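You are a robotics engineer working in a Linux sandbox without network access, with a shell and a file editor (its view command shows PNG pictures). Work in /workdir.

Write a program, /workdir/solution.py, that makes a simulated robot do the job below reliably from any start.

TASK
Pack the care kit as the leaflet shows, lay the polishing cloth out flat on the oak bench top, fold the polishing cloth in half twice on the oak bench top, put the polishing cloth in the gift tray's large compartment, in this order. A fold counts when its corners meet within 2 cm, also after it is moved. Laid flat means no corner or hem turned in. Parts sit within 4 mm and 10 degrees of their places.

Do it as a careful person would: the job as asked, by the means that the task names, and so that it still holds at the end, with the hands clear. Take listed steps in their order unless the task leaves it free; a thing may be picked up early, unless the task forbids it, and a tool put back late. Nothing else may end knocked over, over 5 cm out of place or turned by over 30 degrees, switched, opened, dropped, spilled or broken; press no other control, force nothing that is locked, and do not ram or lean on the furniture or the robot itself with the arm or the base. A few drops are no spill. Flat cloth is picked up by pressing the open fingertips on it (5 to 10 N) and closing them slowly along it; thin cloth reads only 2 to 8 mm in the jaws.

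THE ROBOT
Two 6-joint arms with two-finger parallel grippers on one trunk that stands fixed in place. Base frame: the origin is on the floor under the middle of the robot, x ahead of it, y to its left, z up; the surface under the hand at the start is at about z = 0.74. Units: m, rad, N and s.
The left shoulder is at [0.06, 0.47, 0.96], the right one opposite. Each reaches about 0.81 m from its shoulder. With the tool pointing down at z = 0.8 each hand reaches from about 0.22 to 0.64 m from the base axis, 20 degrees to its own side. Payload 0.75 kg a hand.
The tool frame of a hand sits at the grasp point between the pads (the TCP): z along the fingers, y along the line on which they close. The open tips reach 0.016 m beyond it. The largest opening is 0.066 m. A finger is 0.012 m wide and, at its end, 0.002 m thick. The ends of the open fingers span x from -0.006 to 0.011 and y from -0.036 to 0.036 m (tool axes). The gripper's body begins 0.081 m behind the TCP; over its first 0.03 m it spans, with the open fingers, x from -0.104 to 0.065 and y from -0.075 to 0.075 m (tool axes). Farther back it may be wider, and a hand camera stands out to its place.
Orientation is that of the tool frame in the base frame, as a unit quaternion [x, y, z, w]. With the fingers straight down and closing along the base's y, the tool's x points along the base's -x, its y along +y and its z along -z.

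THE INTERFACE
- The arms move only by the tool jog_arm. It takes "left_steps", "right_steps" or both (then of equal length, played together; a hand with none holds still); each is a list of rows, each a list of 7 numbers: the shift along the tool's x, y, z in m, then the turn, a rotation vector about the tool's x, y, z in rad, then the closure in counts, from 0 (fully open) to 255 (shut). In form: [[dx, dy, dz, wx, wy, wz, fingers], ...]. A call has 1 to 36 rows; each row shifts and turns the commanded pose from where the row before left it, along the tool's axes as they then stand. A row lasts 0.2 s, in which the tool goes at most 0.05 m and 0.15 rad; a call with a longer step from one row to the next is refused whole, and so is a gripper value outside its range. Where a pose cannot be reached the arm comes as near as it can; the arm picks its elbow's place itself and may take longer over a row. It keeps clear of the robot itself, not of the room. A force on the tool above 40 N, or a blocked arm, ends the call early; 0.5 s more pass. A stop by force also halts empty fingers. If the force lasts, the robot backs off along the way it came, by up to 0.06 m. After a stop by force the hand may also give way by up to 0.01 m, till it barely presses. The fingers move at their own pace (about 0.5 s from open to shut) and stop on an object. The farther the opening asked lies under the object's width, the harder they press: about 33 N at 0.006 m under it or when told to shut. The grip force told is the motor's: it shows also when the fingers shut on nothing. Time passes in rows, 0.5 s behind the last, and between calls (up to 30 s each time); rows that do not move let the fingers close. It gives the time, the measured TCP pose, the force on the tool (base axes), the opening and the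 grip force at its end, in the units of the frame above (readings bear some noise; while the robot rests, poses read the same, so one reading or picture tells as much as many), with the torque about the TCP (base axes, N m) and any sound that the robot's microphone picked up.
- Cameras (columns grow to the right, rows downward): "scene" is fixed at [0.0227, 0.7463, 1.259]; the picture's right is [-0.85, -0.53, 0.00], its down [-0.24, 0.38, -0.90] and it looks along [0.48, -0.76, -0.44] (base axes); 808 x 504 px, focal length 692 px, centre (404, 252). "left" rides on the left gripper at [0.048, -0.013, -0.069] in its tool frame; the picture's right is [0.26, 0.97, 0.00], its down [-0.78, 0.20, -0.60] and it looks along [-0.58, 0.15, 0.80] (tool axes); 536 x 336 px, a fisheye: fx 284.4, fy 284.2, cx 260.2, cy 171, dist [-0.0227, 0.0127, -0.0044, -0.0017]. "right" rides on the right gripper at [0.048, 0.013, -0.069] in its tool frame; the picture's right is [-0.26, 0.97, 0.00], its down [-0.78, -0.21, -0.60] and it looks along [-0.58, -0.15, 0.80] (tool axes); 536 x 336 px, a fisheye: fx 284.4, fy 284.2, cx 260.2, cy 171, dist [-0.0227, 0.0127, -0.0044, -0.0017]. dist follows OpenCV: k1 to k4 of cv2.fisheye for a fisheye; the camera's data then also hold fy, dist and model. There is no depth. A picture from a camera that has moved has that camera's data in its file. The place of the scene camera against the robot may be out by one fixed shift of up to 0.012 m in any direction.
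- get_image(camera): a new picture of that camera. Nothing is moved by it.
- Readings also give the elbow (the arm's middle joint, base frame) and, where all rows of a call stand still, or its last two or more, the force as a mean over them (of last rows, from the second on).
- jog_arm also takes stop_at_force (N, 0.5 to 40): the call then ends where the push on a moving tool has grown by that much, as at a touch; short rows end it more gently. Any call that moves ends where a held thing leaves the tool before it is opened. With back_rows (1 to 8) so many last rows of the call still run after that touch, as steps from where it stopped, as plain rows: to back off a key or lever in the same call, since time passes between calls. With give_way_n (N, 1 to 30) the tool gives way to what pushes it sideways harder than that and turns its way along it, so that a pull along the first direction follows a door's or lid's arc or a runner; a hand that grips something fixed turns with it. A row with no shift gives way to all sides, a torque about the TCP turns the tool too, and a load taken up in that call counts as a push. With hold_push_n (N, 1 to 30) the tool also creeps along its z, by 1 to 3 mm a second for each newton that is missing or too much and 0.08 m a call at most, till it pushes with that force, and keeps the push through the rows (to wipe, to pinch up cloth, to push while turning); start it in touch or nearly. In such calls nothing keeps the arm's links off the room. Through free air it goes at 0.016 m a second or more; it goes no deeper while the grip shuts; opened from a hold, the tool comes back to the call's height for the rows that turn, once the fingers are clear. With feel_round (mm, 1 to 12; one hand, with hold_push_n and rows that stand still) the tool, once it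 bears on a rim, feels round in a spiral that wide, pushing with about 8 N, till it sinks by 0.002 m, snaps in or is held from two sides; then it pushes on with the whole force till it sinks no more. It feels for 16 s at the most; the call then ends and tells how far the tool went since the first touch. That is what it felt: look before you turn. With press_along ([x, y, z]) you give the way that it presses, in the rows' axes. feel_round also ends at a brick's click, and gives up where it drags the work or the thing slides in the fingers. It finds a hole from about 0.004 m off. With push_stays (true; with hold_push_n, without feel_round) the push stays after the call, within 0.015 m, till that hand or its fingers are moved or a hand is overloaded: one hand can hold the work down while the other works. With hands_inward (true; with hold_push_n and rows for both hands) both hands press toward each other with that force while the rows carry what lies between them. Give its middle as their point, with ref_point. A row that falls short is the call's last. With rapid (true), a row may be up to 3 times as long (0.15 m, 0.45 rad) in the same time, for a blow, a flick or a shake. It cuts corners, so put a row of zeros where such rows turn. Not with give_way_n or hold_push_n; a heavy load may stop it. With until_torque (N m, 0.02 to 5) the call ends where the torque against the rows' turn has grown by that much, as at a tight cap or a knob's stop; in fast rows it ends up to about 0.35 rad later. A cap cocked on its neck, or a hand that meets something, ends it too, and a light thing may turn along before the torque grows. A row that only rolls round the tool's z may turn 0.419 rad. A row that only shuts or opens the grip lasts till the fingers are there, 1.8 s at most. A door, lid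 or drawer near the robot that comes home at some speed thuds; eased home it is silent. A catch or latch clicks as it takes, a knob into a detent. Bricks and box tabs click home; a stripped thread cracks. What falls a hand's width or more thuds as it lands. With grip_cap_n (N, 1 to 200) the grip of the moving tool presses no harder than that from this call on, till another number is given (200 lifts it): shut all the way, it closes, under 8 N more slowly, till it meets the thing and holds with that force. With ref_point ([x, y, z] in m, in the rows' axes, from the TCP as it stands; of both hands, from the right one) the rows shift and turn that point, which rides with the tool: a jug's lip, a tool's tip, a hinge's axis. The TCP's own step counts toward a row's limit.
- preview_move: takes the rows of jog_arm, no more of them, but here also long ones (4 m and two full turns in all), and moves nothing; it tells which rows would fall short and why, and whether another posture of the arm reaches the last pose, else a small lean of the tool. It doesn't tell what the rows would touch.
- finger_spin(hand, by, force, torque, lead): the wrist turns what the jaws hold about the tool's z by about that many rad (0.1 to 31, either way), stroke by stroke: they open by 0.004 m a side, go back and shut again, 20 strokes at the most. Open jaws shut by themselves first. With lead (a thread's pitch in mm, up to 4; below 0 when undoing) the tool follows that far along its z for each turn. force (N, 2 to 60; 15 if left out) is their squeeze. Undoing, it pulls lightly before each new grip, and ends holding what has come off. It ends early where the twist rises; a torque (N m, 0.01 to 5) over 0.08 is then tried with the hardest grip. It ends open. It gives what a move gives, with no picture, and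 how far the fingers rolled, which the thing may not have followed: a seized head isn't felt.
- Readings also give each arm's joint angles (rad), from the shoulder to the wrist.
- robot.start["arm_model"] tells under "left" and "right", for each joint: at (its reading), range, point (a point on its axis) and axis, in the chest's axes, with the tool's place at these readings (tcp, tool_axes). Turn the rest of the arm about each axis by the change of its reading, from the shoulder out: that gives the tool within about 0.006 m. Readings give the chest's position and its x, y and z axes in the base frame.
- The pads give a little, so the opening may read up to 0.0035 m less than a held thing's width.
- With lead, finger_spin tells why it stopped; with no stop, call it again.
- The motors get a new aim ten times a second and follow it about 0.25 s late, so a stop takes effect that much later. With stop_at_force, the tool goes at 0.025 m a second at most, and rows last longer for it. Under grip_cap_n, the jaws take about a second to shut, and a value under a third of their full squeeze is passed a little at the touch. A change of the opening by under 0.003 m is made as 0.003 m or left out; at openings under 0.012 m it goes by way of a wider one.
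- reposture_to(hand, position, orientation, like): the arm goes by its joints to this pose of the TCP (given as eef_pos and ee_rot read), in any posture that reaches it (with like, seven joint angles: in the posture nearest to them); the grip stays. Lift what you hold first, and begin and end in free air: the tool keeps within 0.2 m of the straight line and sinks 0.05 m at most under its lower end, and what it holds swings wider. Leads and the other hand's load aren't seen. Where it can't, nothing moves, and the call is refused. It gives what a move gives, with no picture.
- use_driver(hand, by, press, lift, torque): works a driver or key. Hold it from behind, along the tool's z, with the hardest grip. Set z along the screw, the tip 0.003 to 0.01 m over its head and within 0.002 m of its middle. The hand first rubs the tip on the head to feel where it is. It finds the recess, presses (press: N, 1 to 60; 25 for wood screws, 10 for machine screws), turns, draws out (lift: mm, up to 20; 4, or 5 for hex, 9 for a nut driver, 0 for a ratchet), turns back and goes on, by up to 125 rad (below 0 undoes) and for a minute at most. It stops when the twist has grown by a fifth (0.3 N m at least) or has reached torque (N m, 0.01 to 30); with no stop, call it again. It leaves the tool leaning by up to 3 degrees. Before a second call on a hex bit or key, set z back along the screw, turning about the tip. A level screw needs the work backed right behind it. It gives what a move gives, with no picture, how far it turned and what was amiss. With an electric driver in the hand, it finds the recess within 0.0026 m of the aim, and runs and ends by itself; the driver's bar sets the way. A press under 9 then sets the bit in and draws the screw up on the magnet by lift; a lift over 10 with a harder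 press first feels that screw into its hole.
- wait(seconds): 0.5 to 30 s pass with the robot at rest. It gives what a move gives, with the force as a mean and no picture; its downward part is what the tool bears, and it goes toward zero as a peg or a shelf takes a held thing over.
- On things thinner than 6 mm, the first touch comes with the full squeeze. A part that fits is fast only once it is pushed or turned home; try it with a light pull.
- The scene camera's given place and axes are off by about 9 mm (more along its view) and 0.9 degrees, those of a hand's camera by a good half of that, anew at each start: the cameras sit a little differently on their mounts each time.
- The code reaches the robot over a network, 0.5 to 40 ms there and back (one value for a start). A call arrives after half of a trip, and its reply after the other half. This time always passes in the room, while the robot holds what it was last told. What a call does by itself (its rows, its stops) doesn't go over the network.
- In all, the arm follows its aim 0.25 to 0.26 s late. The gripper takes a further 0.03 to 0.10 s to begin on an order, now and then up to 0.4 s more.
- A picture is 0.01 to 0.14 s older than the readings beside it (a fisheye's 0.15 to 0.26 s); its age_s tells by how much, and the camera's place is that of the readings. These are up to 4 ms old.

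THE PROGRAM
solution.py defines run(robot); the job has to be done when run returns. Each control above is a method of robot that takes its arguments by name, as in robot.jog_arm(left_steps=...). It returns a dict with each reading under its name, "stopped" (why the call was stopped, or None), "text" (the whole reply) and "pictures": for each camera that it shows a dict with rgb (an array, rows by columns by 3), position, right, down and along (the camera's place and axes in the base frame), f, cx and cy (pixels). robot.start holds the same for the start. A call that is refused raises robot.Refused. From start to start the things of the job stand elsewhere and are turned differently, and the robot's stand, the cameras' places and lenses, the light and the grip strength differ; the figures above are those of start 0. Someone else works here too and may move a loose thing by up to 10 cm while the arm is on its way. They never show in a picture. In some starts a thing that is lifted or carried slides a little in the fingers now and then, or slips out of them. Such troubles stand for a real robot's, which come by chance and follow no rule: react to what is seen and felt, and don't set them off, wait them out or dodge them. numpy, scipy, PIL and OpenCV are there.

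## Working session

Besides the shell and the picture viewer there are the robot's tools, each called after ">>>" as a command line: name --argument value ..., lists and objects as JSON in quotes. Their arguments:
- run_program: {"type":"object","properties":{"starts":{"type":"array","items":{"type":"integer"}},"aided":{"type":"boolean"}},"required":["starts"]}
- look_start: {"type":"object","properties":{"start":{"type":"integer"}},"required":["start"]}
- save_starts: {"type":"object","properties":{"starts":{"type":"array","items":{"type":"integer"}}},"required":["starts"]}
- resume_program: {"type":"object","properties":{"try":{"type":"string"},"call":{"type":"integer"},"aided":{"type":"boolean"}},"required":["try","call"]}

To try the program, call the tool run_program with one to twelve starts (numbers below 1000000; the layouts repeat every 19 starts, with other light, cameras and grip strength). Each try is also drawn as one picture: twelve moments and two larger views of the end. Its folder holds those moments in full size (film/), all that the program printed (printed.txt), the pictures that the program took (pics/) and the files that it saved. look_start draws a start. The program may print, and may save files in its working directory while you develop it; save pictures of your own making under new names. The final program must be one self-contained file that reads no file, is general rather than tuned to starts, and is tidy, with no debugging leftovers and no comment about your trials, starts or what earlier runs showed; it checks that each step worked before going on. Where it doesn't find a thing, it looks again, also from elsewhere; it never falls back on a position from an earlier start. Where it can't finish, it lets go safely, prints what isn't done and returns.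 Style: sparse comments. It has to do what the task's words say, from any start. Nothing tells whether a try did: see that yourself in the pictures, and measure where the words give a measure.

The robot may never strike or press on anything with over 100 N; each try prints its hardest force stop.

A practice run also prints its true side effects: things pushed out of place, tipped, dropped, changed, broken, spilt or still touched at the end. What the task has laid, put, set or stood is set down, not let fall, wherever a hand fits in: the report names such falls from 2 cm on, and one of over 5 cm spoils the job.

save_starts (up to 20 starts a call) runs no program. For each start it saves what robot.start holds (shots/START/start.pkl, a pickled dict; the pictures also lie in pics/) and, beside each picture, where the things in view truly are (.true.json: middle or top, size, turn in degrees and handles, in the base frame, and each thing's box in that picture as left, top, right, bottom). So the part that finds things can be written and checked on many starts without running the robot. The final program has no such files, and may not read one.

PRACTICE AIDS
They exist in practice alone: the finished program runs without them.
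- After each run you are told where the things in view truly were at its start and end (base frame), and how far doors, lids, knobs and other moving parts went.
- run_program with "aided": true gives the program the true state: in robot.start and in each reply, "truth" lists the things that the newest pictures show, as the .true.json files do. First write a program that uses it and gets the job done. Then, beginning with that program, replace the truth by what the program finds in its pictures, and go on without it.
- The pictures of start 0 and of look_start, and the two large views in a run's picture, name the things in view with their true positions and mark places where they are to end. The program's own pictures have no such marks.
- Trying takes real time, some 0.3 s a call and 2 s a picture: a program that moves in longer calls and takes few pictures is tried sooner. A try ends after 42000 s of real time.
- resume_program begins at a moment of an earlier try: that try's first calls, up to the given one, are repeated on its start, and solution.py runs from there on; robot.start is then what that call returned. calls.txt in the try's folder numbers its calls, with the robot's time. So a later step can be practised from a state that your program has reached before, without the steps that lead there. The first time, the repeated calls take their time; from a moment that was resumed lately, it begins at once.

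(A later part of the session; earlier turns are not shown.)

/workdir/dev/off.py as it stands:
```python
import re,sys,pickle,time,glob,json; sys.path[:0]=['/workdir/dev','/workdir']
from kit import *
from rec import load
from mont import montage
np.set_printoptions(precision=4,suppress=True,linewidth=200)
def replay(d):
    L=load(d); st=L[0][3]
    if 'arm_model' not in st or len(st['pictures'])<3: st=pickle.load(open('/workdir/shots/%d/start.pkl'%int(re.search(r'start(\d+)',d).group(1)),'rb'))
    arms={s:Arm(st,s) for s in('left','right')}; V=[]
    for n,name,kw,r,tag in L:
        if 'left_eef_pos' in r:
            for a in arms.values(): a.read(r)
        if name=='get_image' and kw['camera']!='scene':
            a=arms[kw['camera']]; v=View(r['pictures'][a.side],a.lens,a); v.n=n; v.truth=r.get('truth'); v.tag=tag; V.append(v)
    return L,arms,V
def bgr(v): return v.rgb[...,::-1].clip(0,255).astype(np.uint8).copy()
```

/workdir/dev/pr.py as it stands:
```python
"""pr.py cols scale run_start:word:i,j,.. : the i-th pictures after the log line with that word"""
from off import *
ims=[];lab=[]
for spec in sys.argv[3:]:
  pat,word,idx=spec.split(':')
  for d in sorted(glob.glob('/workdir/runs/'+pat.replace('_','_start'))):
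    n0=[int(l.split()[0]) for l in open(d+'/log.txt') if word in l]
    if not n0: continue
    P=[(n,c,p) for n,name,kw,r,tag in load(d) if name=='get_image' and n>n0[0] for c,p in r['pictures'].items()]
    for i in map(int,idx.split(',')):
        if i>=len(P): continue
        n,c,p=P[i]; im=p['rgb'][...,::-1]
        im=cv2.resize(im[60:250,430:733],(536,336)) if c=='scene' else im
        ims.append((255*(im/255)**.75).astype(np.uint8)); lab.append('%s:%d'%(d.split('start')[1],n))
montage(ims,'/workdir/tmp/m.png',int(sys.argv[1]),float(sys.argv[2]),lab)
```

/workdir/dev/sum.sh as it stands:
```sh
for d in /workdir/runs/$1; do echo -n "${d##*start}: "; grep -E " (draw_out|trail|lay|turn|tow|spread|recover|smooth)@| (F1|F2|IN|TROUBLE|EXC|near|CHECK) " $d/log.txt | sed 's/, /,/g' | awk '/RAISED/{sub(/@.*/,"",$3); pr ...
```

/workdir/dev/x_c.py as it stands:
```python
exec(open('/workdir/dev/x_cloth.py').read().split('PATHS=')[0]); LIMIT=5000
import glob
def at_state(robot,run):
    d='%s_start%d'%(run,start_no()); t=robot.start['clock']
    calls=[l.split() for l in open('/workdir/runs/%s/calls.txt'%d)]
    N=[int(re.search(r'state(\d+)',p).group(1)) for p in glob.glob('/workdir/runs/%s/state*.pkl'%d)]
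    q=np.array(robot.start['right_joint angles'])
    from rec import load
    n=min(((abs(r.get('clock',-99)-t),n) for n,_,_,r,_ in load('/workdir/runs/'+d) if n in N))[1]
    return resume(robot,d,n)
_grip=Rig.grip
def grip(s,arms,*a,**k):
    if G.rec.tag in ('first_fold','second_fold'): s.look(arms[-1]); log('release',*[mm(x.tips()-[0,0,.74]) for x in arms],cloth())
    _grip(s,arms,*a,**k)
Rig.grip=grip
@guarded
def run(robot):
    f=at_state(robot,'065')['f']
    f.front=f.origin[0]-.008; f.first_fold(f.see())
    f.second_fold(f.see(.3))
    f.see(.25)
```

>>> run_program --starts '[0,2,3,4,5,6,7,8,10,12,13,14]' --aided true

```text
start 0: the program ran to its end; ended at 361 s after 184 calls; force stops 0; side effects: care basket was pushed out of place; picture: runs/085_start0/film.png
truly, at the start (base frame, m): silver dip jar middle [0.445, 0.251, 0.772], turned 136.0 degrees; gem wash bottle middle [0.594, 0.18, 0.755], turned -173.0 degrees; rouge stick middle [0.316, 0.266, 0.78], turned 77.0 degrees; polish stick middle [0.387, 0.24, 0.78], turned 2.0 degrees; buffing block middle [0.367, 0.295, 0.771], turned 167.0 degrees; polishing cloth middle [0.572, -0.428, 0.759], its own corners [[0.676, -0.353, 0.781], [0.496, -0.334, 0.745], [0.464, -0.491, 0.745], [0.646, -0.5, 0.747]], 40% lying open; oak bench top top [0.645, 0.085, 0.74], turned -90.0 degrees; gift tray's large compartment top [0.396, 0.085, 0.745], turned -90.0 degrees; care goods board middle [0.44, 0.265, 0.744], turned -90.0 degrees; gift tray middle [0.43, 0.085, 0.753], turned -90.0 degrees; care kit leaflet middle [0.77, 0.198, 0.873], turned -87.0 degrees
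truly, at the end (base frame, m): silver dip jar middle [0.445, 0.251, 0.772], turned 136.0 degrees; gem wash bottle middle [0.594, 0.18, 0.755], turned -173.0 degrees; rouge stick middle [0.316, 0.266, 0.78], turned 77.0 degrees; polish stick middle [0.387, 0.24, 0.78], turned 2.0 degrees; buffing block middle [0.367, 0.295, 0.771], turned 167.0 degrees; polishing cloth middle [0.351, -0.1, 0.751], its own corners [[0.462, -0.06, 0.749], [0.343, -0.102, 0.741], [0.407, -0.178, 0.741], [0.393, -0.206, 0.742]], 34% lying open; oak bench top top [0.645, 0.085, 0.74], turned -90.0 degrees; gift tray's large compartment top [0.396, 0.085, 0.745], turned -90.0 degrees; gift tray middle [0.43, 0.085, 0.753], turned -90.0 degrees; care goods board middle [0.44, 0.265, 0.744], turned -90.0 degrees

start 2: the program ran to its end; ended at 393 s after 187 calls; force stops 0; side effects: care basket was pushed out of place; picture: runs/085_start2/film.png
truly, at the start (base frame, m): silver dip jar middle [0.404, 0.24, 0.772], turned 163.0 degrees; gem wash bottle middle [0.562, 0.265, 0.786], turned -90.0 degrees; rouge stick middle [0.507, 0.265, 0.78], turned -90.0 degrees; polish stick middle [0.352, 0.351, 0.75], turned -180.0 degrees; buffing block middle [0.305, 0.242, 0.771], turned -4.0 degrees; polishing cloth middle [0.484, -0.341, 0.759], its own corners [[0.559, -0.238, 0.781], [0.382, -0.275, 0.745], [0.4, -0.434, 0.745], [0.576, -0.387, 0.747]], 41% lying open; oak bench top top [0.645, 0.085, 0.74], turned -90.0 degrees; gift tray's large compartment top [0.396, 0.085, 0.745], turned -90.0 degrees; gift tray middle [0.43, 0.085, 0.753], turned -90.0 degrees; care goods board middle [0.44, 0.265, 0.744], turned -90.0 degrees; small basket middle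 [0.48, -0.34, 0.77], turned -84.0 degrees
truly, at the end (base frame, m): silver dip jar middle [0.404, 0.24, 0.772], turned 163.0 degrees; gem wash bottle middle [0.562, 0.265, 0.786], turned -90.0 degrees; rouge stick middle [0.507, 0.265, 0.78], turned -90.0 degrees; polish stick middle [0.352, 0.351, 0.75], turned -180.0 degrees; buffing block middle [0.305, 0.242, 0.771], turned -4.0 degrees; polishing cloth middle [0.33, -0.138, 0.748], its own corners [[0.401, -0.206, 0.742], [0.385, -0.2, 0.742], [0.377, -0.21, 0.741], [0.39, -0.213, 0.747]], 27% lying open; oak bench top top [0.645, 0.085, 0.74], turned -90.0 degrees; gift tray's large compartment top [0.396, 0.085, 0.745], turned -90.0 degrees; gift tray middle [0.43, 0.085, 0.753], turned -90.0 degrees; care goods board middle [0.44, 0.265, 0.744], turned -90.0 degrees; teal t-shirt middle [0.627, 0.63, 0.766], its own corners (two of the hem, then the upper outer ends) [[0.604, 0.685, 0.746], [0.651, 0.66, 0.742], [0.593, 0.621, 0.741], [0.773, 0.632, 0.747]], the middle of its top edge [0.665, 0.591, 0.742], 20% lying open

start 3: the program ran to its end; ended at 364 s after 186 calls; force stops 0; side effects: care basket was pushed out of place; picture: runs/085_start3/film.png
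truly, at the start (base frame, m): silver dip jar middle [0.446, 0.293, 0.772], turned 47.0 degrees; gem wash bottle middle [0.625, 0.213, 0.778], turned 59.0 degrees; rouge stick middle [0.556, 0.27, 0.78], turned -42.0 degrees; polish stick middle [0.342, 0.206, 0.77], turned -174.0 degrees; buffing block middle [0.355, 0.333, 0.751], turned 110.0 degrees; polishing cloth middle [0.482, -0.459, 0.759], its own corners [[0.591, -0.393, 0.781], [0.413, -0.36, 0.745], [0.369, -0.514, 0.745], [0.55, -0.537, 0.747]], 40% lying open; oak bench top top [0.645, 0.085, 0.74], turned -90.0 degrees; gift tray's large compartment top [0.396, 0.085, 0.745], turned -90.0 degrees; gift tray middle [0.43, 0.085, 0.753], turned -90.0 degrees; small basket middle [0.479, -0.457, 0.77], turned -106.0 degrees; teal t-shirt middle [0.627, 0.63, 0.766], its own corners (two of the hem, then the upper outer ends) [[0.604, 0.685, 0.746], [0.651, 0.66, 0.742], [0.593, 0.621, 0.741], [0.773, 0.632, 0.747]], the middle of its top edge [0.665, 0.591, 0.742], 20% lying open
truly, at the end (base frame, m): silver dip jar middle [0.446, 0.293, 0.772], turned 47.0 degrees; gem wash bottle middle [0.625, 0.213, 0.778], turned 59.0 degrees; rouge stick middle [0.556, 0.27, 0.78], turned -42.0 degrees; polish stick middle [0.342, 0.206, 0.77], turned -174.0 degrees; buffing block middle [0.355, 0.333, 0.751], turned 110.0 degrees; polishing cloth middle [0.34, -0.113, 0.749], its own corners [[0.453, -0.095, 0.741], [0.384, -0.123, 0.741], [0.397, -0.18, 0.741], [0.401, -0.195, 0.746]], 32% lying open; oak bench top top [0.645, 0.085, 0.74], turned -90.0 degrees; gift tray's large compartment top [0.396, 0.085, 0.745], turned -90.0 degrees; gift tray middle [0.43, 0.085, 0.753], turned -90.0 degrees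; care goods board middle [0.44, 0.265, 0.744], turned -90.0 degrees; care kit leaflet middle [0.779, 0.037, 0.873], turned -91.0 degrees; teal t-shirt middle [0.627, 0.63, 0.766], its own corners (two of the hem, then the upper outer ends) [[0.604, 0.685, 0.746], [0.651, 0.66, 0.742], [0.593, 0.621, 0.741], [0.773, 0.632, 0.747]], the middle of its top edge [0.665, 0.591, 0.742], 20% lying open

start 4: the program ran to its end; ended at 367 s after 175 calls; force stops 0; side effects: care basket was pushed out of place; picture: runs/085_start4/film.png
truly, at the start (base frame, m): silver dip jar middle [0.443, 0.265, 0.772], turned -90.0 degrees; gem wash bottle middle [0.636, 0.238, 0.755], turned 85.0 degrees; rouge stick middle [0.386, 0.287, 0.78], turned -91.0 degrees; polish stick middle [0.538, 0.344, 0.75], turned -180.0 degrees; buffing block middle [0.326, 0.265, 0.771], turned -90.0 degrees; polishing cloth middle [0.523, -0.386, 0.759], its own corners [[0.632, -0.319, 0.781], [0.454, -0.287, 0.745], [0.411, -0.441, 0.745], [0.592, -0.463, 0.747]], 40% lying open; oak bench top top [0.645, 0.085, 0.74], turned -90.0 degrees; gift tray's large compartment top [0.396, 0.085, 0.745], turned -90.0 degrees; gift tray middle [0.43, 0.085, 0.753], turned -90.0 degrees; care goods board middle [0.44, 0.265, 0.744], turned -90.0 degrees; small basket middle [0.52, -0.384, 0.77], turned -106.0 degrees
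truly, at the end (base frame, m): silver dip jar middle [0.443, 0.265, 0.772], turned -90.0 degrees; gem wash bottle middle [0.636, 0.238, 0.755], turned 85.0 degrees; rouge stick middle [0.386, 0.287, 0.78], turned -91.0 degrees; polish stick middle [0.538, 0.344, 0.75], turned -180.0 degrees; buffing block middle [0.326, 0.265, 0.771], turned -90.0 degrees; polishing cloth middle [0.337, -0.128, 0.75], its own corners [[0.396, -0.172, 0.756], [0.407, -0.155, 0.741], [0.388, -0.148, 0.741], [0.392, -0.213, 0.748]], 28% lying open; oak bench top top [0.645, 0.085, 0.74], turned -90.0 degrees; gift tray's large compartment top [0.396, 0.085, 0.745], turned -90.0 degrees; gift tray middle [0.43, 0.085, 0.753], turned -90.0 degrees; care goods board middle [0.44, 0.265, 0.744], turned -90.0 degrees

start 5: the program ran to its end; ended at 385 s after 189 calls; force stops 0; side effects: care basket was pushed out of place; picture: runs/085_start5/film.png
truly, at the start (base frame, m): silver dip jar middle [0.326, 0.266, 0.772], turned 96.0 degrees; gem wash bottle middle [0.583, 0.298, 0.786], turned 19.0 degrees; rouge stick middle [0.394, 0.249, 0.78], turned 176.0 degrees; polish stick middle [0.406, 0.348, 0.75], turned 2.0 degrees; buffing block middle [0.524, 0.285, 0.771], turned 37.0 degrees; polishing cloth middle [0.583, -0.443, 0.759], its own corners [[0.709, -0.42, 0.781], [0.555, -0.325, 0.745], [0.458, -0.453, 0.745], [0.619, -0.54, 0.747]], 41% lying open; oak bench top top [0.645, 0.085, 0.74], turned -90.0 degrees; gift tray's large compartment top [0.396, 0.085, 0.745], turned -90.0 degrees; care goods board middle [0.453, 0.269, 0.744], turned -88.0 degrees; gift tray middle [0.43, 0.085, 0.753], turned -90.0 degrees; care kit leaflet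 middle [0.785, 0.101, 0.873], turned -94.0 degrees
truly, at the end (base frame, m): silver dip jar middle [0.326, 0.266, 0.772], turned 96.0 degrees; gem wash bottle middle [0.583, 0.298, 0.786], turned 19.0 degrees; rouge stick middle [0.394, 0.249, 0.78], turned 176.0 degrees; polish stick middle [0.406, 0.348, 0.75], turned 2.0 degrees; buffing block middle [0.524, 0.285, 0.771], turned 37.0 degrees; polishing cloth middle [0.351, -0.102, 0.753], its own corners [[0.429, -0.105, 0.741], [0.31, -0.106, 0.741], [0.381, -0.175, 0.741], [0.409, -0.188, 0.741]], 30% lying open; oak bench top top [0.645, 0.085, 0.74], turned -90.0 degrees; gift tray's large compartment top [0.396, 0.085, 0.745], turned -90.0 degrees; gift tray middle [0.43, 0.085, 0.753], turned -90.0 degrees; care goods board middle [0.453, 0.269, 0.744], turned -88.0 degrees; teal t-shirt middle [0.627, 0.63, 0.766], its own corners (two of the hem, then the upper outer ends) [[0.604, 0.685, 0.746], [0.651, 0.66, 0.742], [0.593, 0.621, 0.741], [0.773, 0.632, 0.747]], the middle of its top edge [0.665, 0.591, 0.742], 20% lying open

start 6: the program ran to its end; ended at 512 s after 259 calls; force stops 0; side effects: care basket was pushed out of place; picture: runs/085_start6/film.png
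truly, at the start (base frame, m): silver dip jar middle [0.398, 0.268, 0.772], turned -91.0 degrees; gem wash bottle middle [0.582, 0.235, 0.757], turned -102.0 degrees; rouge stick middle [0.452, 0.318, 0.772], turned 114.0 degrees; polish stick middle [0.323, 0.208, 0.768], turned 129.0 degrees; buffing block middle [0.283, 0.32, 0.768], turned -52.0 degrees; polishing cloth middle [0.525, -0.379, 0.759], its own corners [[0.608, -0.282, 0.781], [0.429, -0.306, 0.745], [0.435, -0.466, 0.745], [0.614, -0.431, 0.747]], 40% lying open; oak bench top top [0.595, 0.085, 0.74], turned -90.0 degrees; gift tray's large compartment top [0.346, 0.085, 0.745], turned -90.0 degrees; gift tray middle [0.38, 0.085, 0.753], turned -90.0 degrees; care goods board middle [0.394, 0.268, 0.744], turned -91.0 degrees; care kit leaflet middle [0.736, 0.131, 0.873], turned -79.0 degrees; small basket middle [0.522, -0.378, 0.77], turned -88.0 degrees
truly, at the end (base frame, m): silver dip jar middle [0.398, 0.268, 0.772], turned -91.0 degrees; gem wash bottle middle [0.582, 0.234, 0.757], turned -102.0 degrees; rouge stick middle [0.452, 0.318, 0.772], turned 114.0 degrees; polish stick middle [0.325, 0.208, 0.768], turned 130.0 degrees; buffing block middle [0.283, 0.32, 0.768], turned -52.0 degrees; polishing cloth middle [0.463, -0.155, 0.752], its own corners [[0.58, -0.27, 0.746], [0.381, -0.203, 0.741], [0.301, -0.112, 0.741], [0.427, -0.175, 0.741]], 41% lying open; oak bench top top [0.595, 0.085, 0.74], turned -90.0 degrees; gift tray's large compartment top [0.354, 0.086, 0.745], turned -90.0 degrees; small basket middle [0.715, -0.484, 0.77], turned -90.0 degrees; care goods board middle [0.394, 0.268, 0.744], turned -91.0 degrees; gift tray middle [0.389, 0.087, 0.753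], turned -90.0 degrees; care kit leaflet middle [0.736, 0.131, 0.873], turned -79.0 degrees; teal t-shirt middle [0.577, 0.63, 0.766], its own corners (two of the hem, then the upper outer ends) [[0.554, 0.685, 0.746], [0.601, 0.66, 0.742], [0.543, 0.621, 0.741], [0.723, 0.632, 0.747]], the middle of its top edge [0.615, 0.591, 0.742], 20% lying open

start 7: the program ran to its end; ended at 480 s after 238 calls; force stops 0; side effects: care basket was pushed out of place; picture: runs/085_start7/film.png
truly, at the start (base frame, m): silver dip jar middle [0.443, 0.265, 0.772], turned -90.0 degrees; gem wash bottle middle [0.558, 0.294, 0.786], turned 25.0 degrees; rouge stick middle [0.544, 0.214, 0.772], turned -174.0 degrees; polish stick middle [0.38, 0.206, 0.77], turned 6.0 degrees; buffing block middle [0.326, 0.265, 0.771], turned -90.0 degrees; polishing cloth middle [0.691, -0.315, 0.759], its own corners [[0.796, -0.241, 0.781], [0.616, -0.22, 0.745], [0.582, -0.377, 0.745], [0.764, -0.387, 0.747]], 40% lying open; oak bench top top [0.645, 0.085, 0.74], turned -90.0 degrees; gift tray's large compartment top [0.396, 0.085, 0.745], turned -90.0 degrees; teal t-shirt middle [0.627, 0.63, 0.766], its own corners (two of the hem, then the upper outer ends) [[0.604, 0.685, 0.746], [0.651, 0.66, 0.742], [0.593, 0.621, 0.741], [0.773, 0.632, 0.747]], the middle of its top edge [0.665, 0.591, 0.742], 20% lying open; gift tray middle [0.43, 0.085, 0.753], turned -90.0 degrees
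truly, at the end (base frame, m): silver dip jar middle [0.443, 0.265, 0.772], turned -90.0 degrees; gem wash bottle middle [0.558, 0.294, 0.786], turned 25.0 degrees; rouge stick middle [0.544, 0.214, 0.772], turned -174.0 degrees; polish stick middle [0.38, 0.206, 0.77], turned 6.0 degrees; buffing block middle [0.326, 0.265, 0.771], turned -90.0 degrees; polishing cloth middle [0.387, -0.155, 0.751], its own corners [[0.323, -0.162, 0.747], [0.354, -0.317, 0.756], [0.334, -0.156, 0.743], [0.459, -0.13, 0.741]], 38% lying open; oak bench top top [0.645, 0.085, 0.74], turned -90.0 degrees; gift tray's large compartment top [0.396, 0.085, 0.745], turned -90.0 degrees; gift tray middle [0.43, 0.085, 0.753], turned -90.0 degrees; care goods board middle [0.44, 0.265, 0.744], turned -90.0 degrees; teal t-shirt middle [0.627, 0.63, 0.766], its own corners (two of the hem, then the upper outer ends) [[0.604, 0.685, 0.746], [0.651, 0.66, 0.742], [0.593, 0.621, 0.741], [0.773, 0.632, 0.747]], the middle of its top edge [0.665, 0.591, 0.742], 20% lying open

start 8: the program ran to its end; ended at 483 s after 236 calls; force stops 0; side effects: care basket was pushed out of place; picture: runs/085_start8/film.png
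truly, at the start (base frame, m): silver dip jar middle [0.456, 0.273, 0.772], turned -86.0 degrees; gem wash bottle middle [0.516, 0.283, 0.786], turned 179.0 degrees; rouge stick middle [0.637, 0.207, 0.75], turned -170.0 degrees; polish stick middle [0.403, 0.286, 0.78], turned 180.0 degrees; buffing block middle [0.294, 0.279, 0.769], turned -131.0 degrees; polishing cloth middle [0.633, -0.456, 0.759], its own corners [[0.699, -0.346, 0.781], [0.526, -0.401, 0.745], [0.559, -0.557, 0.745], [0.73, -0.493, 0.747]], 40% lying open; oak bench top top [0.645, 0.085, 0.74], turned -90.0 degrees; gift tray's large compartment top [0.395, 0.085, 0.745], turned -90.0 degrees; teal t-shirt middle [0.627, 0.63, 0.766], its own corners (two of the hem, then the upper outer ends) [[0.604, 0.685, 0.746], [0.651, 0.66, 0.742], [0.593, 0.621, 0.741], [0.773, 0.632, 0.747]], the middle of its top edge [0.665, 0.591, 0.742], 20% lying open; gift tray middle [0.43, 0.085, 0.753], turned -90.0 degrees
truly, at the end (base frame, m): silver dip jar middle [0.456, 0.273, 0.772], turned -86.0 degrees; gem wash bottle middle [0.516, 0.283, 0.786], turned 179.0 degrees; rouge stick middle [0.637, 0.207, 0.75], turned -170.0 degrees; polish stick middle [0.403, 0.286, 0.78], turned 180.0 degrees; polishing cloth middle [0.465, -0.223, 0.743], its own corners [[0.328, -0.086, 0.744], [0.532, -0.099, 0.741], [0.608, -0.348, 0.741], [0.336, -0.354, 0.744]], 89% lying open; oak bench top top [0.645, 0.085, 0.74], turned -90.0 degrees; small basket middle [0.72, -0.472, 0.77], turned -90.0 degrees; care kit leaflet middle [0.79, 0.037, 0.873], turned -80.0 degrees; gift tray middle [0.43, 0.085, 0.753], turned -90.0 degrees; care goods board middle [0.453, 0.272, 0.744], turned -86.0 degrees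; teal t-shirt middle [0.627, 0.63, 0.766], its own corners (two of the hem, then the upper outer ends) [[0.604, 0.685, 0.746], [0.651, 0.66, 0.742], [0.593, 0.621, 0.741], [0.773, 0.632, 0.747]], the middle of its top edge [0.665, 0.591, 0.742], 20% lying open

start 10: the program ran to its end; ended at 398 s after 197 calls; force stops 0; side effects: care basket was pushed out of place; picture: runs/085_start10/film.png
truly, at the start (base frame, m): silver dip jar middle [0.447, 0.243, 0.772], turned -78.0 degrees; gem wash bottle middle [0.627, 0.261, 0.756], turned 88.0 degrees; rouge stick middle [0.301, 0.342, 0.75], turned 0.0 degrees; polish stick middle [0.315, 0.206, 0.77], turned 113.0 degrees; buffing block middle [0.326, 0.265, 0.771], turned -90.0 degrees; polishing cloth middle [0.592, -0.406, 0.759], its own corners [[0.633, -0.285, 0.781], [0.475, -0.374, 0.745], [0.54, -0.52, 0.745], [0.694, -0.422, 0.747]], 40% lying open; oak bench top top [0.645, 0.085, 0.74], turned -90.0 degrees; gift tray's large compartment top [0.396, 0.085, 0.745], turned -90.0 degrees; care goods board middle [0.44, 0.265, 0.744], turned -90.0 degrees; gift tray middle [0.43, 0.085, 0.753], turned -90.0 degrees
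truly, at the end (base frame, m): silver dip jar middle [0.447, 0.243, 0.772], turned -78.0 degrees; gem wash bottle middle [0.627, 0.261, 0.756], turned 88.0 degrees; rouge stick middle [0.301, 0.342, 0.75], turned 0.0 degrees; polish stick middle [0.315, 0.206, 0.77], turned 113.0 degrees; buffing block middle [0.326, 0.265, 0.771], turned -90.0 degrees; polishing cloth middle [0.329, -0.128, 0.751], its own corners [[0.437, -0.166, 0.741], [0.39, -0.154, 0.753], [0.369, -0.157, 0.741], [0.412, -0.182, 0.757]], 28% lying open; oak bench top top [0.645, 0.085, 0.74], turned -90.0 degrees; gift tray's large compartment top [0.396, 0.085, 0.745], turned -90.0 degrees; gift tray middle [0.43, 0.085, 0.753], turned -90.0 degrees; care goods board middle [0.44, 0.265, 0.744], turned -90.0 degrees; care kit leaflet middle [0.75, 0.059, 0.873], turned -93.0 degrees

start 12: the program ran to its end; ended at 394 s after 190 calls; force stops 0; side effects: care basket was pushed out of place; picture: runs/085_start12/film.png
truly, at the start (base frame, m): silver dip jar middle [0.455, 0.251, 0.772], turned -118.0 degrees; gem wash bottle middle [0.636, 0.231, 0.755], turned -93.0 degrees; rouge stick middle [0.391, 0.206, 0.769], turned 108.0 degrees; polish stick middle [0.277, 0.283, 0.772], turned 47.0 degrees; buffing block middle [0.34, 0.315, 0.768], turned -17.0 degrees; polishing cloth middle [0.513, -0.402, 0.759], its own corners [[0.621, -0.333, 0.781], [0.442, -0.305, 0.745], [0.402, -0.459, 0.745], [0.583, -0.478, 0.747]], 41% lying open; oak bench top top [0.645, 0.085, 0.74], turned -90.0 degrees; gift tray's large compartment top [0.396, 0.085, 0.745], turned -90.0 degrees; care goods board middle [0.44, 0.265, 0.744], turned -90.0 degrees; gift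 tray middle [0.43, 0.085, 0.753], turned -90.0 degrees; small basket middle [0.51, -0.4, 0.77], turned -105.0 degrees
truly, at the end (base frame, m): silver dip jar middle [0.455, 0.251, 0.772], turned -118.0 degrees; gem wash bottle middle [0.636, 0.231, 0.755], turned -93.0 degrees; rouge stick middle [0.391, 0.206, 0.769], turned 108.0 degrees; polish stick middle [0.277, 0.283, 0.772], turned 47.0 degrees; buffing block middle [0.34, 0.315, 0.768], turned -17.0 degrees; polishing cloth middle [0.335, -0.127, 0.751], its own corners [[0.416, -0.188, 0.741], [0.405, -0.159, 0.741], [0.393, -0.176, 0.741], [0.396, -0.202, 0.741]], 26% lying open; oak bench top top [0.645, 0.085, 0.74], turned -90.0 degrees; gift tray's large compartment top [0.396, 0.085, 0.745], turned -90.0 degrees; gift tray middle [0.43, 0.085, 0.753], turned -90.0 degrees; care goods board middle [0.44, 0.265, 0.744], turned -90.0 degrees

start 13: the program ran to its end; ended at 426 s after 223 calls; force stops 0; side effects: care basket was pushed out of place; picture: runs/085_start13/film.png
truly, at the start (base frame, m): silver dip jar middle [0.489, 0.235, 0.772], turned 81.0 degrees; gem wash bottle middle [0.398, 0.267, 0.786], turned -148.0 degrees; rouge stick middle [0.336, 0.341, 0.75], turned 180.0 degrees; polish stick middle [0.285, 0.35, 0.75], turned 6.0 degrees; buffing block middle [0.326, 0.265, 0.771], turned -90.0 degrees; polishing cloth middle [0.705, -0.418, 0.759], its own corners [[0.786, -0.319, 0.781], [0.607, -0.347, 0.745], [0.616, -0.507, 0.745], [0.795, -0.469, 0.747]], 40% lying open; oak bench top top [0.645, 0.085, 0.74], turned -90.0 degrees; gift tray's large compartment top [0.396, 0.085, 0.745], turned -90.0 degrees; gift tray middle [0.43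, 0.085, 0.753], turned -90.0 degrees; care goods board middle [0.44, 0.265, 0.744], turned -90.0 degrees
truly, at the end (base frame, m): silver dip jar middle [0.489, 0.235, 0.772], turned 81.0 degrees; gem wash bottle middle [0.398, 0.267, 0.786], turned -148.0 degrees; rouge stick middle [0.336, 0.341, 0.75], turned 180.0 degrees; polish stick middle [0.285, 0.35, 0.75], turned 6.0 degrees; buffing block middle [0.326, 0.265, 0.771], turned -90.0 degrees; polishing cloth middle [0.418, -0.199, 0.742], its own corners [[0.567, -0.065, 0.741], [0.546, -0.333, 0.741], [0.279, -0.33, 0.741], [0.293, -0.059, 0.75]], 99% lying open; oak bench top top [0.645, 0.085, 0.74], turned -90.0 degrees; gift tray's large compartment top [0.396, 0.085, 0.745], turned -90.0 degrees; care goods board middle [0.44, 0.265, 0.744], turned -90.0 degrees; gift tray middle [0.43, 0.085, 0.753], turned -90.0 degrees; teal t-shirt middle [0.627, 0.63, 0.766], its own corners (two of the hem, then the upper outer ends) [[0.604, 0.685, 0.746], [0.651, 0.66, 0.742], [0.593, 0.621, 0.741], [0.773, 0.632, 0.747]], the middle of its top edge [0.665, 0.591, 0.742], 20% lying open

start 14: the program ran to its end; ended at 362 s after 174 calls; force stops 0; side effects: care basket was pushed out of place; care cloth is still touched; picture: runs/085_start14/film.png
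truly, at the start (base frame, m): silver dip jar middle [0.396, 0.267, 0.772], turned -87.0 degrees; gem wash bottle middle [0.567, 0.206, 0.755], turned 38.0 degrees; rouge stick middle [0.412, 0.22, 0.772], turned -92.0 degrees; polish stick middle [0.295, 0.251, 0.78], turned 23.0 degrees; buffing block middle [0.489, 0.278, 0.771], turned -87.0 degrees; polishing cloth middle [0.67, -0.454, 0.759], its own corners [[0.745, -0.351, 0.781], [0.568, -0.389, 0.745], [0.587, -0.548, 0.745], [0.763, -0.5, 0.747]], 39% lying open; oak bench top top [0.595, 0.085, 0.74], turned -90.0 degrees; gift tray's large compartment top [0.346, 0.085, 0.745], turned -90.0 degrees; care goods board middle [0.393, 0.267, 0.744], turned -87.0 degrees; gift tray middle [0.38, 0.085, 0.753], turned -90.0 degrees; care kit leaflet middle [0.716, 0.157, 0.873], turned -87.0 degrees
truly, at the end (base frame, m): silver dip jar middle [0.396, 0.267, 0.772], turned -87.0 degrees; gem wash bottle middle [0.567, 0.206, 0.755], turned 38.0 degrees; rouge stick middle [0.412, 0.22, 0.772], turned -92.0 degrees; polish stick middle [0.295, 0.251, 0.78], turned 23.0 degrees; buffing block middle [0.489, 0.278, 0.771], turned -87.0 degrees; polishing cloth middle [0.398, -0.131, 0.748], its own corners [[0.529, -0.197, 0.741], [0.283, -0.188, 0.741], [0.287, -0.198, 0.753], [0.506, -0.198, 0.747]], 44% lying open; oak bench top top [0.595, 0.085, 0.74], turned -90.0 degrees; gift tray's large compartment top [0.346, 0.085, 0.745], turned -90.0 degrees; gift tray middle [0.38, 0.085, 0.753], turned -90.0 degrees; care goods board middle [0.393, 0.267, 0.744], turned -87.0 degrees; care kit leaflet middle [0.716, 0.157, 0.873], turned -87.0 degrees; small basket middle [0.711, -0.484, 0.77], turned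 -91.0 degrees
```

```bash
cd /workdir/dev; sh sum.sh '085_*'; for d in ../runs/085_*; do echo -n "${d##*start}: "; sed -n '/CHECK/,$p' $d/log.txt | grep -E " (shut|pic) " | sed 's/, /,/g' | awk '$3=="shut"{printf "%s %s %s %s r%s  ",substr($4,1,1),$5,$6,$7,$9} $3=="pic"{n++; if(n==2) printf "%s",$6}'; echo; done
```

```text
0: draw_out42 u42 w00 lay00 w99 FLAT.99(125,t237) {155  F1 [[18,9,7],[14,-1,0]]} {155  CHECK ('r',(0.02,0.05,5),(0.01,0.05,4))} {184  F2 [[64,-76,0],[50,-104,1],[119,42,8]] 161} 
10: draw_out41 u42 recover38 w00 lay00 u97 FLAT.97(140,t281) {168  F1 [[21,5,-11],[50,29,-6]]} {168  CHECK ('r',(0.02,0.05,12),(0.01,0.05,4))} {197  F2 [[-68,9,0],[-47,12,12],[-25,-16,16]] 69} 
12: draw_out41 u42 u42 w97 lay97 w98 FLAT.98(133,t270) {161  F1 [[2,-2,-4],[1,1,-9]]} {161  CHECK ('r',(0.02,0.05,5),(0.01,0.05,4))} {190  F2 [[-11,29,0],[-23,12,0],[-20,-14,0]] 44} 
13: draw_out40 u41 !lay recover18 trail32 recover32 recover32 trail61 u60 w99 lay99 w99 FLAT.99(223,t425) {223  EXC Trouble('the hand has no room at the cloth') [('run',15),('take_li} 
14: draw_out41 u42 w98 lay98 w98 w99 FLAT.99(129,t262) {159  F1 [[13,1,-7],[-1,12,-13]]} {159  CHECK ('l',(0.02,0.05,5),(0.01,0.04,4))} {174  EXC Stopped('stopped in row 3 (left hand): the held thing left the too} 
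2: draw_out43 u47 w96 lay96 w99 w98 FLAT.98(129,t258) {157  F1 [[5,1,-10],[4,5,-3]]} {157  CHECK ('l',(0.02,0.05,5),(0.01,0.04,4))} {187  F2 [[24,4,1],[8,10,1],[13,-3,6]] 24} 
3: draw_out46 u46 u46 w98 lay98 w99 FLAT.99(129,t254) {157  F1 [[11,2,-5],[4,4,-4]]} {157  CHECK ('r',(0.02,0.05,5),(0.01,0.05,4))} {186  F2 [[-69,-28,0],[-56,-85,0],[-52,-100,5]] 113} 
4: draw_out43 u42 w98 lay98 w99 FLAT.99(116,t232) {146  F1 [[23,6,-2],[8,-32,-13]]} {146  CHECK ('r',(0.02,0.05,12),(0.01,0.05,4))} {175  F2 [[-19,7,0],[-15,-58,7],[-11,-17,15]] 65} 
5: draw_out46 u45 u44 w99 lay99 w99 FLAT.99(129,t256) {159  F1 [[9,2,-7],[0,2,-10]]} {159  CHECK ('l',(0.02,0.05,5),(0.01,0.04,4))} {189  F2 [[-119,-1,0],[-48,-70,0],[-20,-83,0]] 129} 
6: draw_out33 u33 recover34 recover31 trail41 u39 !lay recover24 trail34 u35 u35 u35 recover29 trail41 !spread {259  EXC SystemError('time') [('run',14),('spread',2006),('see',7)]} 
7: draw_out38 u38 u38 recover35 u37 recover35 trail39 u39 recover36 trail27 trail38 u38 !spread {238  EXC SystemError('time') [('run',14),('spread',2029),('open_out',1986),} 
8: draw_out42 u45 u46 !lay trail36 recover36 u36 w81 lay81 w78 w80 w81 w77 w89 lay89 !spread {236  EXC SystemError('time') [('run',14),('spread',2006),('see',7)]} 
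0: r 8.1 [2,0,5] [21,25,-20,-18] r0.008  l 2.1 [3,-5,8] [2,1,3,3] r0.011  [[504,-82,6],[398,-98,1],[456,-170,32],[469,-177,50]]
10: r 8.6 [3,3,4] [21,29,-12,-19] r0.015  l 20.4 [-3,-4,6] [1,-2,0,1] r0.001  [[493,-197,15],[490,-168,60],[451,-179,43],[516,-207,61]]
12: r 3.7 [2,1,5] [20,21,-18,-44] r0.011  l 3.0 [6,-8,9] [-1,-2,1,2] r0.019  [[466,-187,31],[460,-177,38],[441,-178,44],[511,-203,70]]
13: 
14: l 1.3 [3,-5,9] [3,3,3,1] r0.013  r 9.7 [2,2,4] [19,20,-15,-16] r0.009  
2: l 3.1 [5,-5,9] [2,1,-2,-1] r0.015  r 9.0 [0,2,4] [22,22,-18,-21] r0.001  [[458,-200,45],[438,-182,56],[428,-191,55],[480,-218,70]]
3: r 8.0 [1,0,4] [22,25,-10,-12] r0.005  l 2.5 [3,-5,8] [-4,-4,6,5] r0.004  [[458,-129,1],[425,-133,11],[438,-190,42],[464,-199,45]]
4: r 9.5 [1,3,4] [22,16,-18,-26] r0.009  l 5.5 [2,-5,8] [-3,2,2,3] r0.010  [[454,-176,3],[434,-172,34],[431,-148,45],[444,-190,51]]
5: l 5.0 [5,-5,9] [1,1,1,1] r0.013  r 4.0 [0,1,5] [20,20,-13,-12] r0.003  [[427,-112,1],[373,-152,2],[443,-186,40],[462,-197,39]]
6: 
7: 
8: 
```

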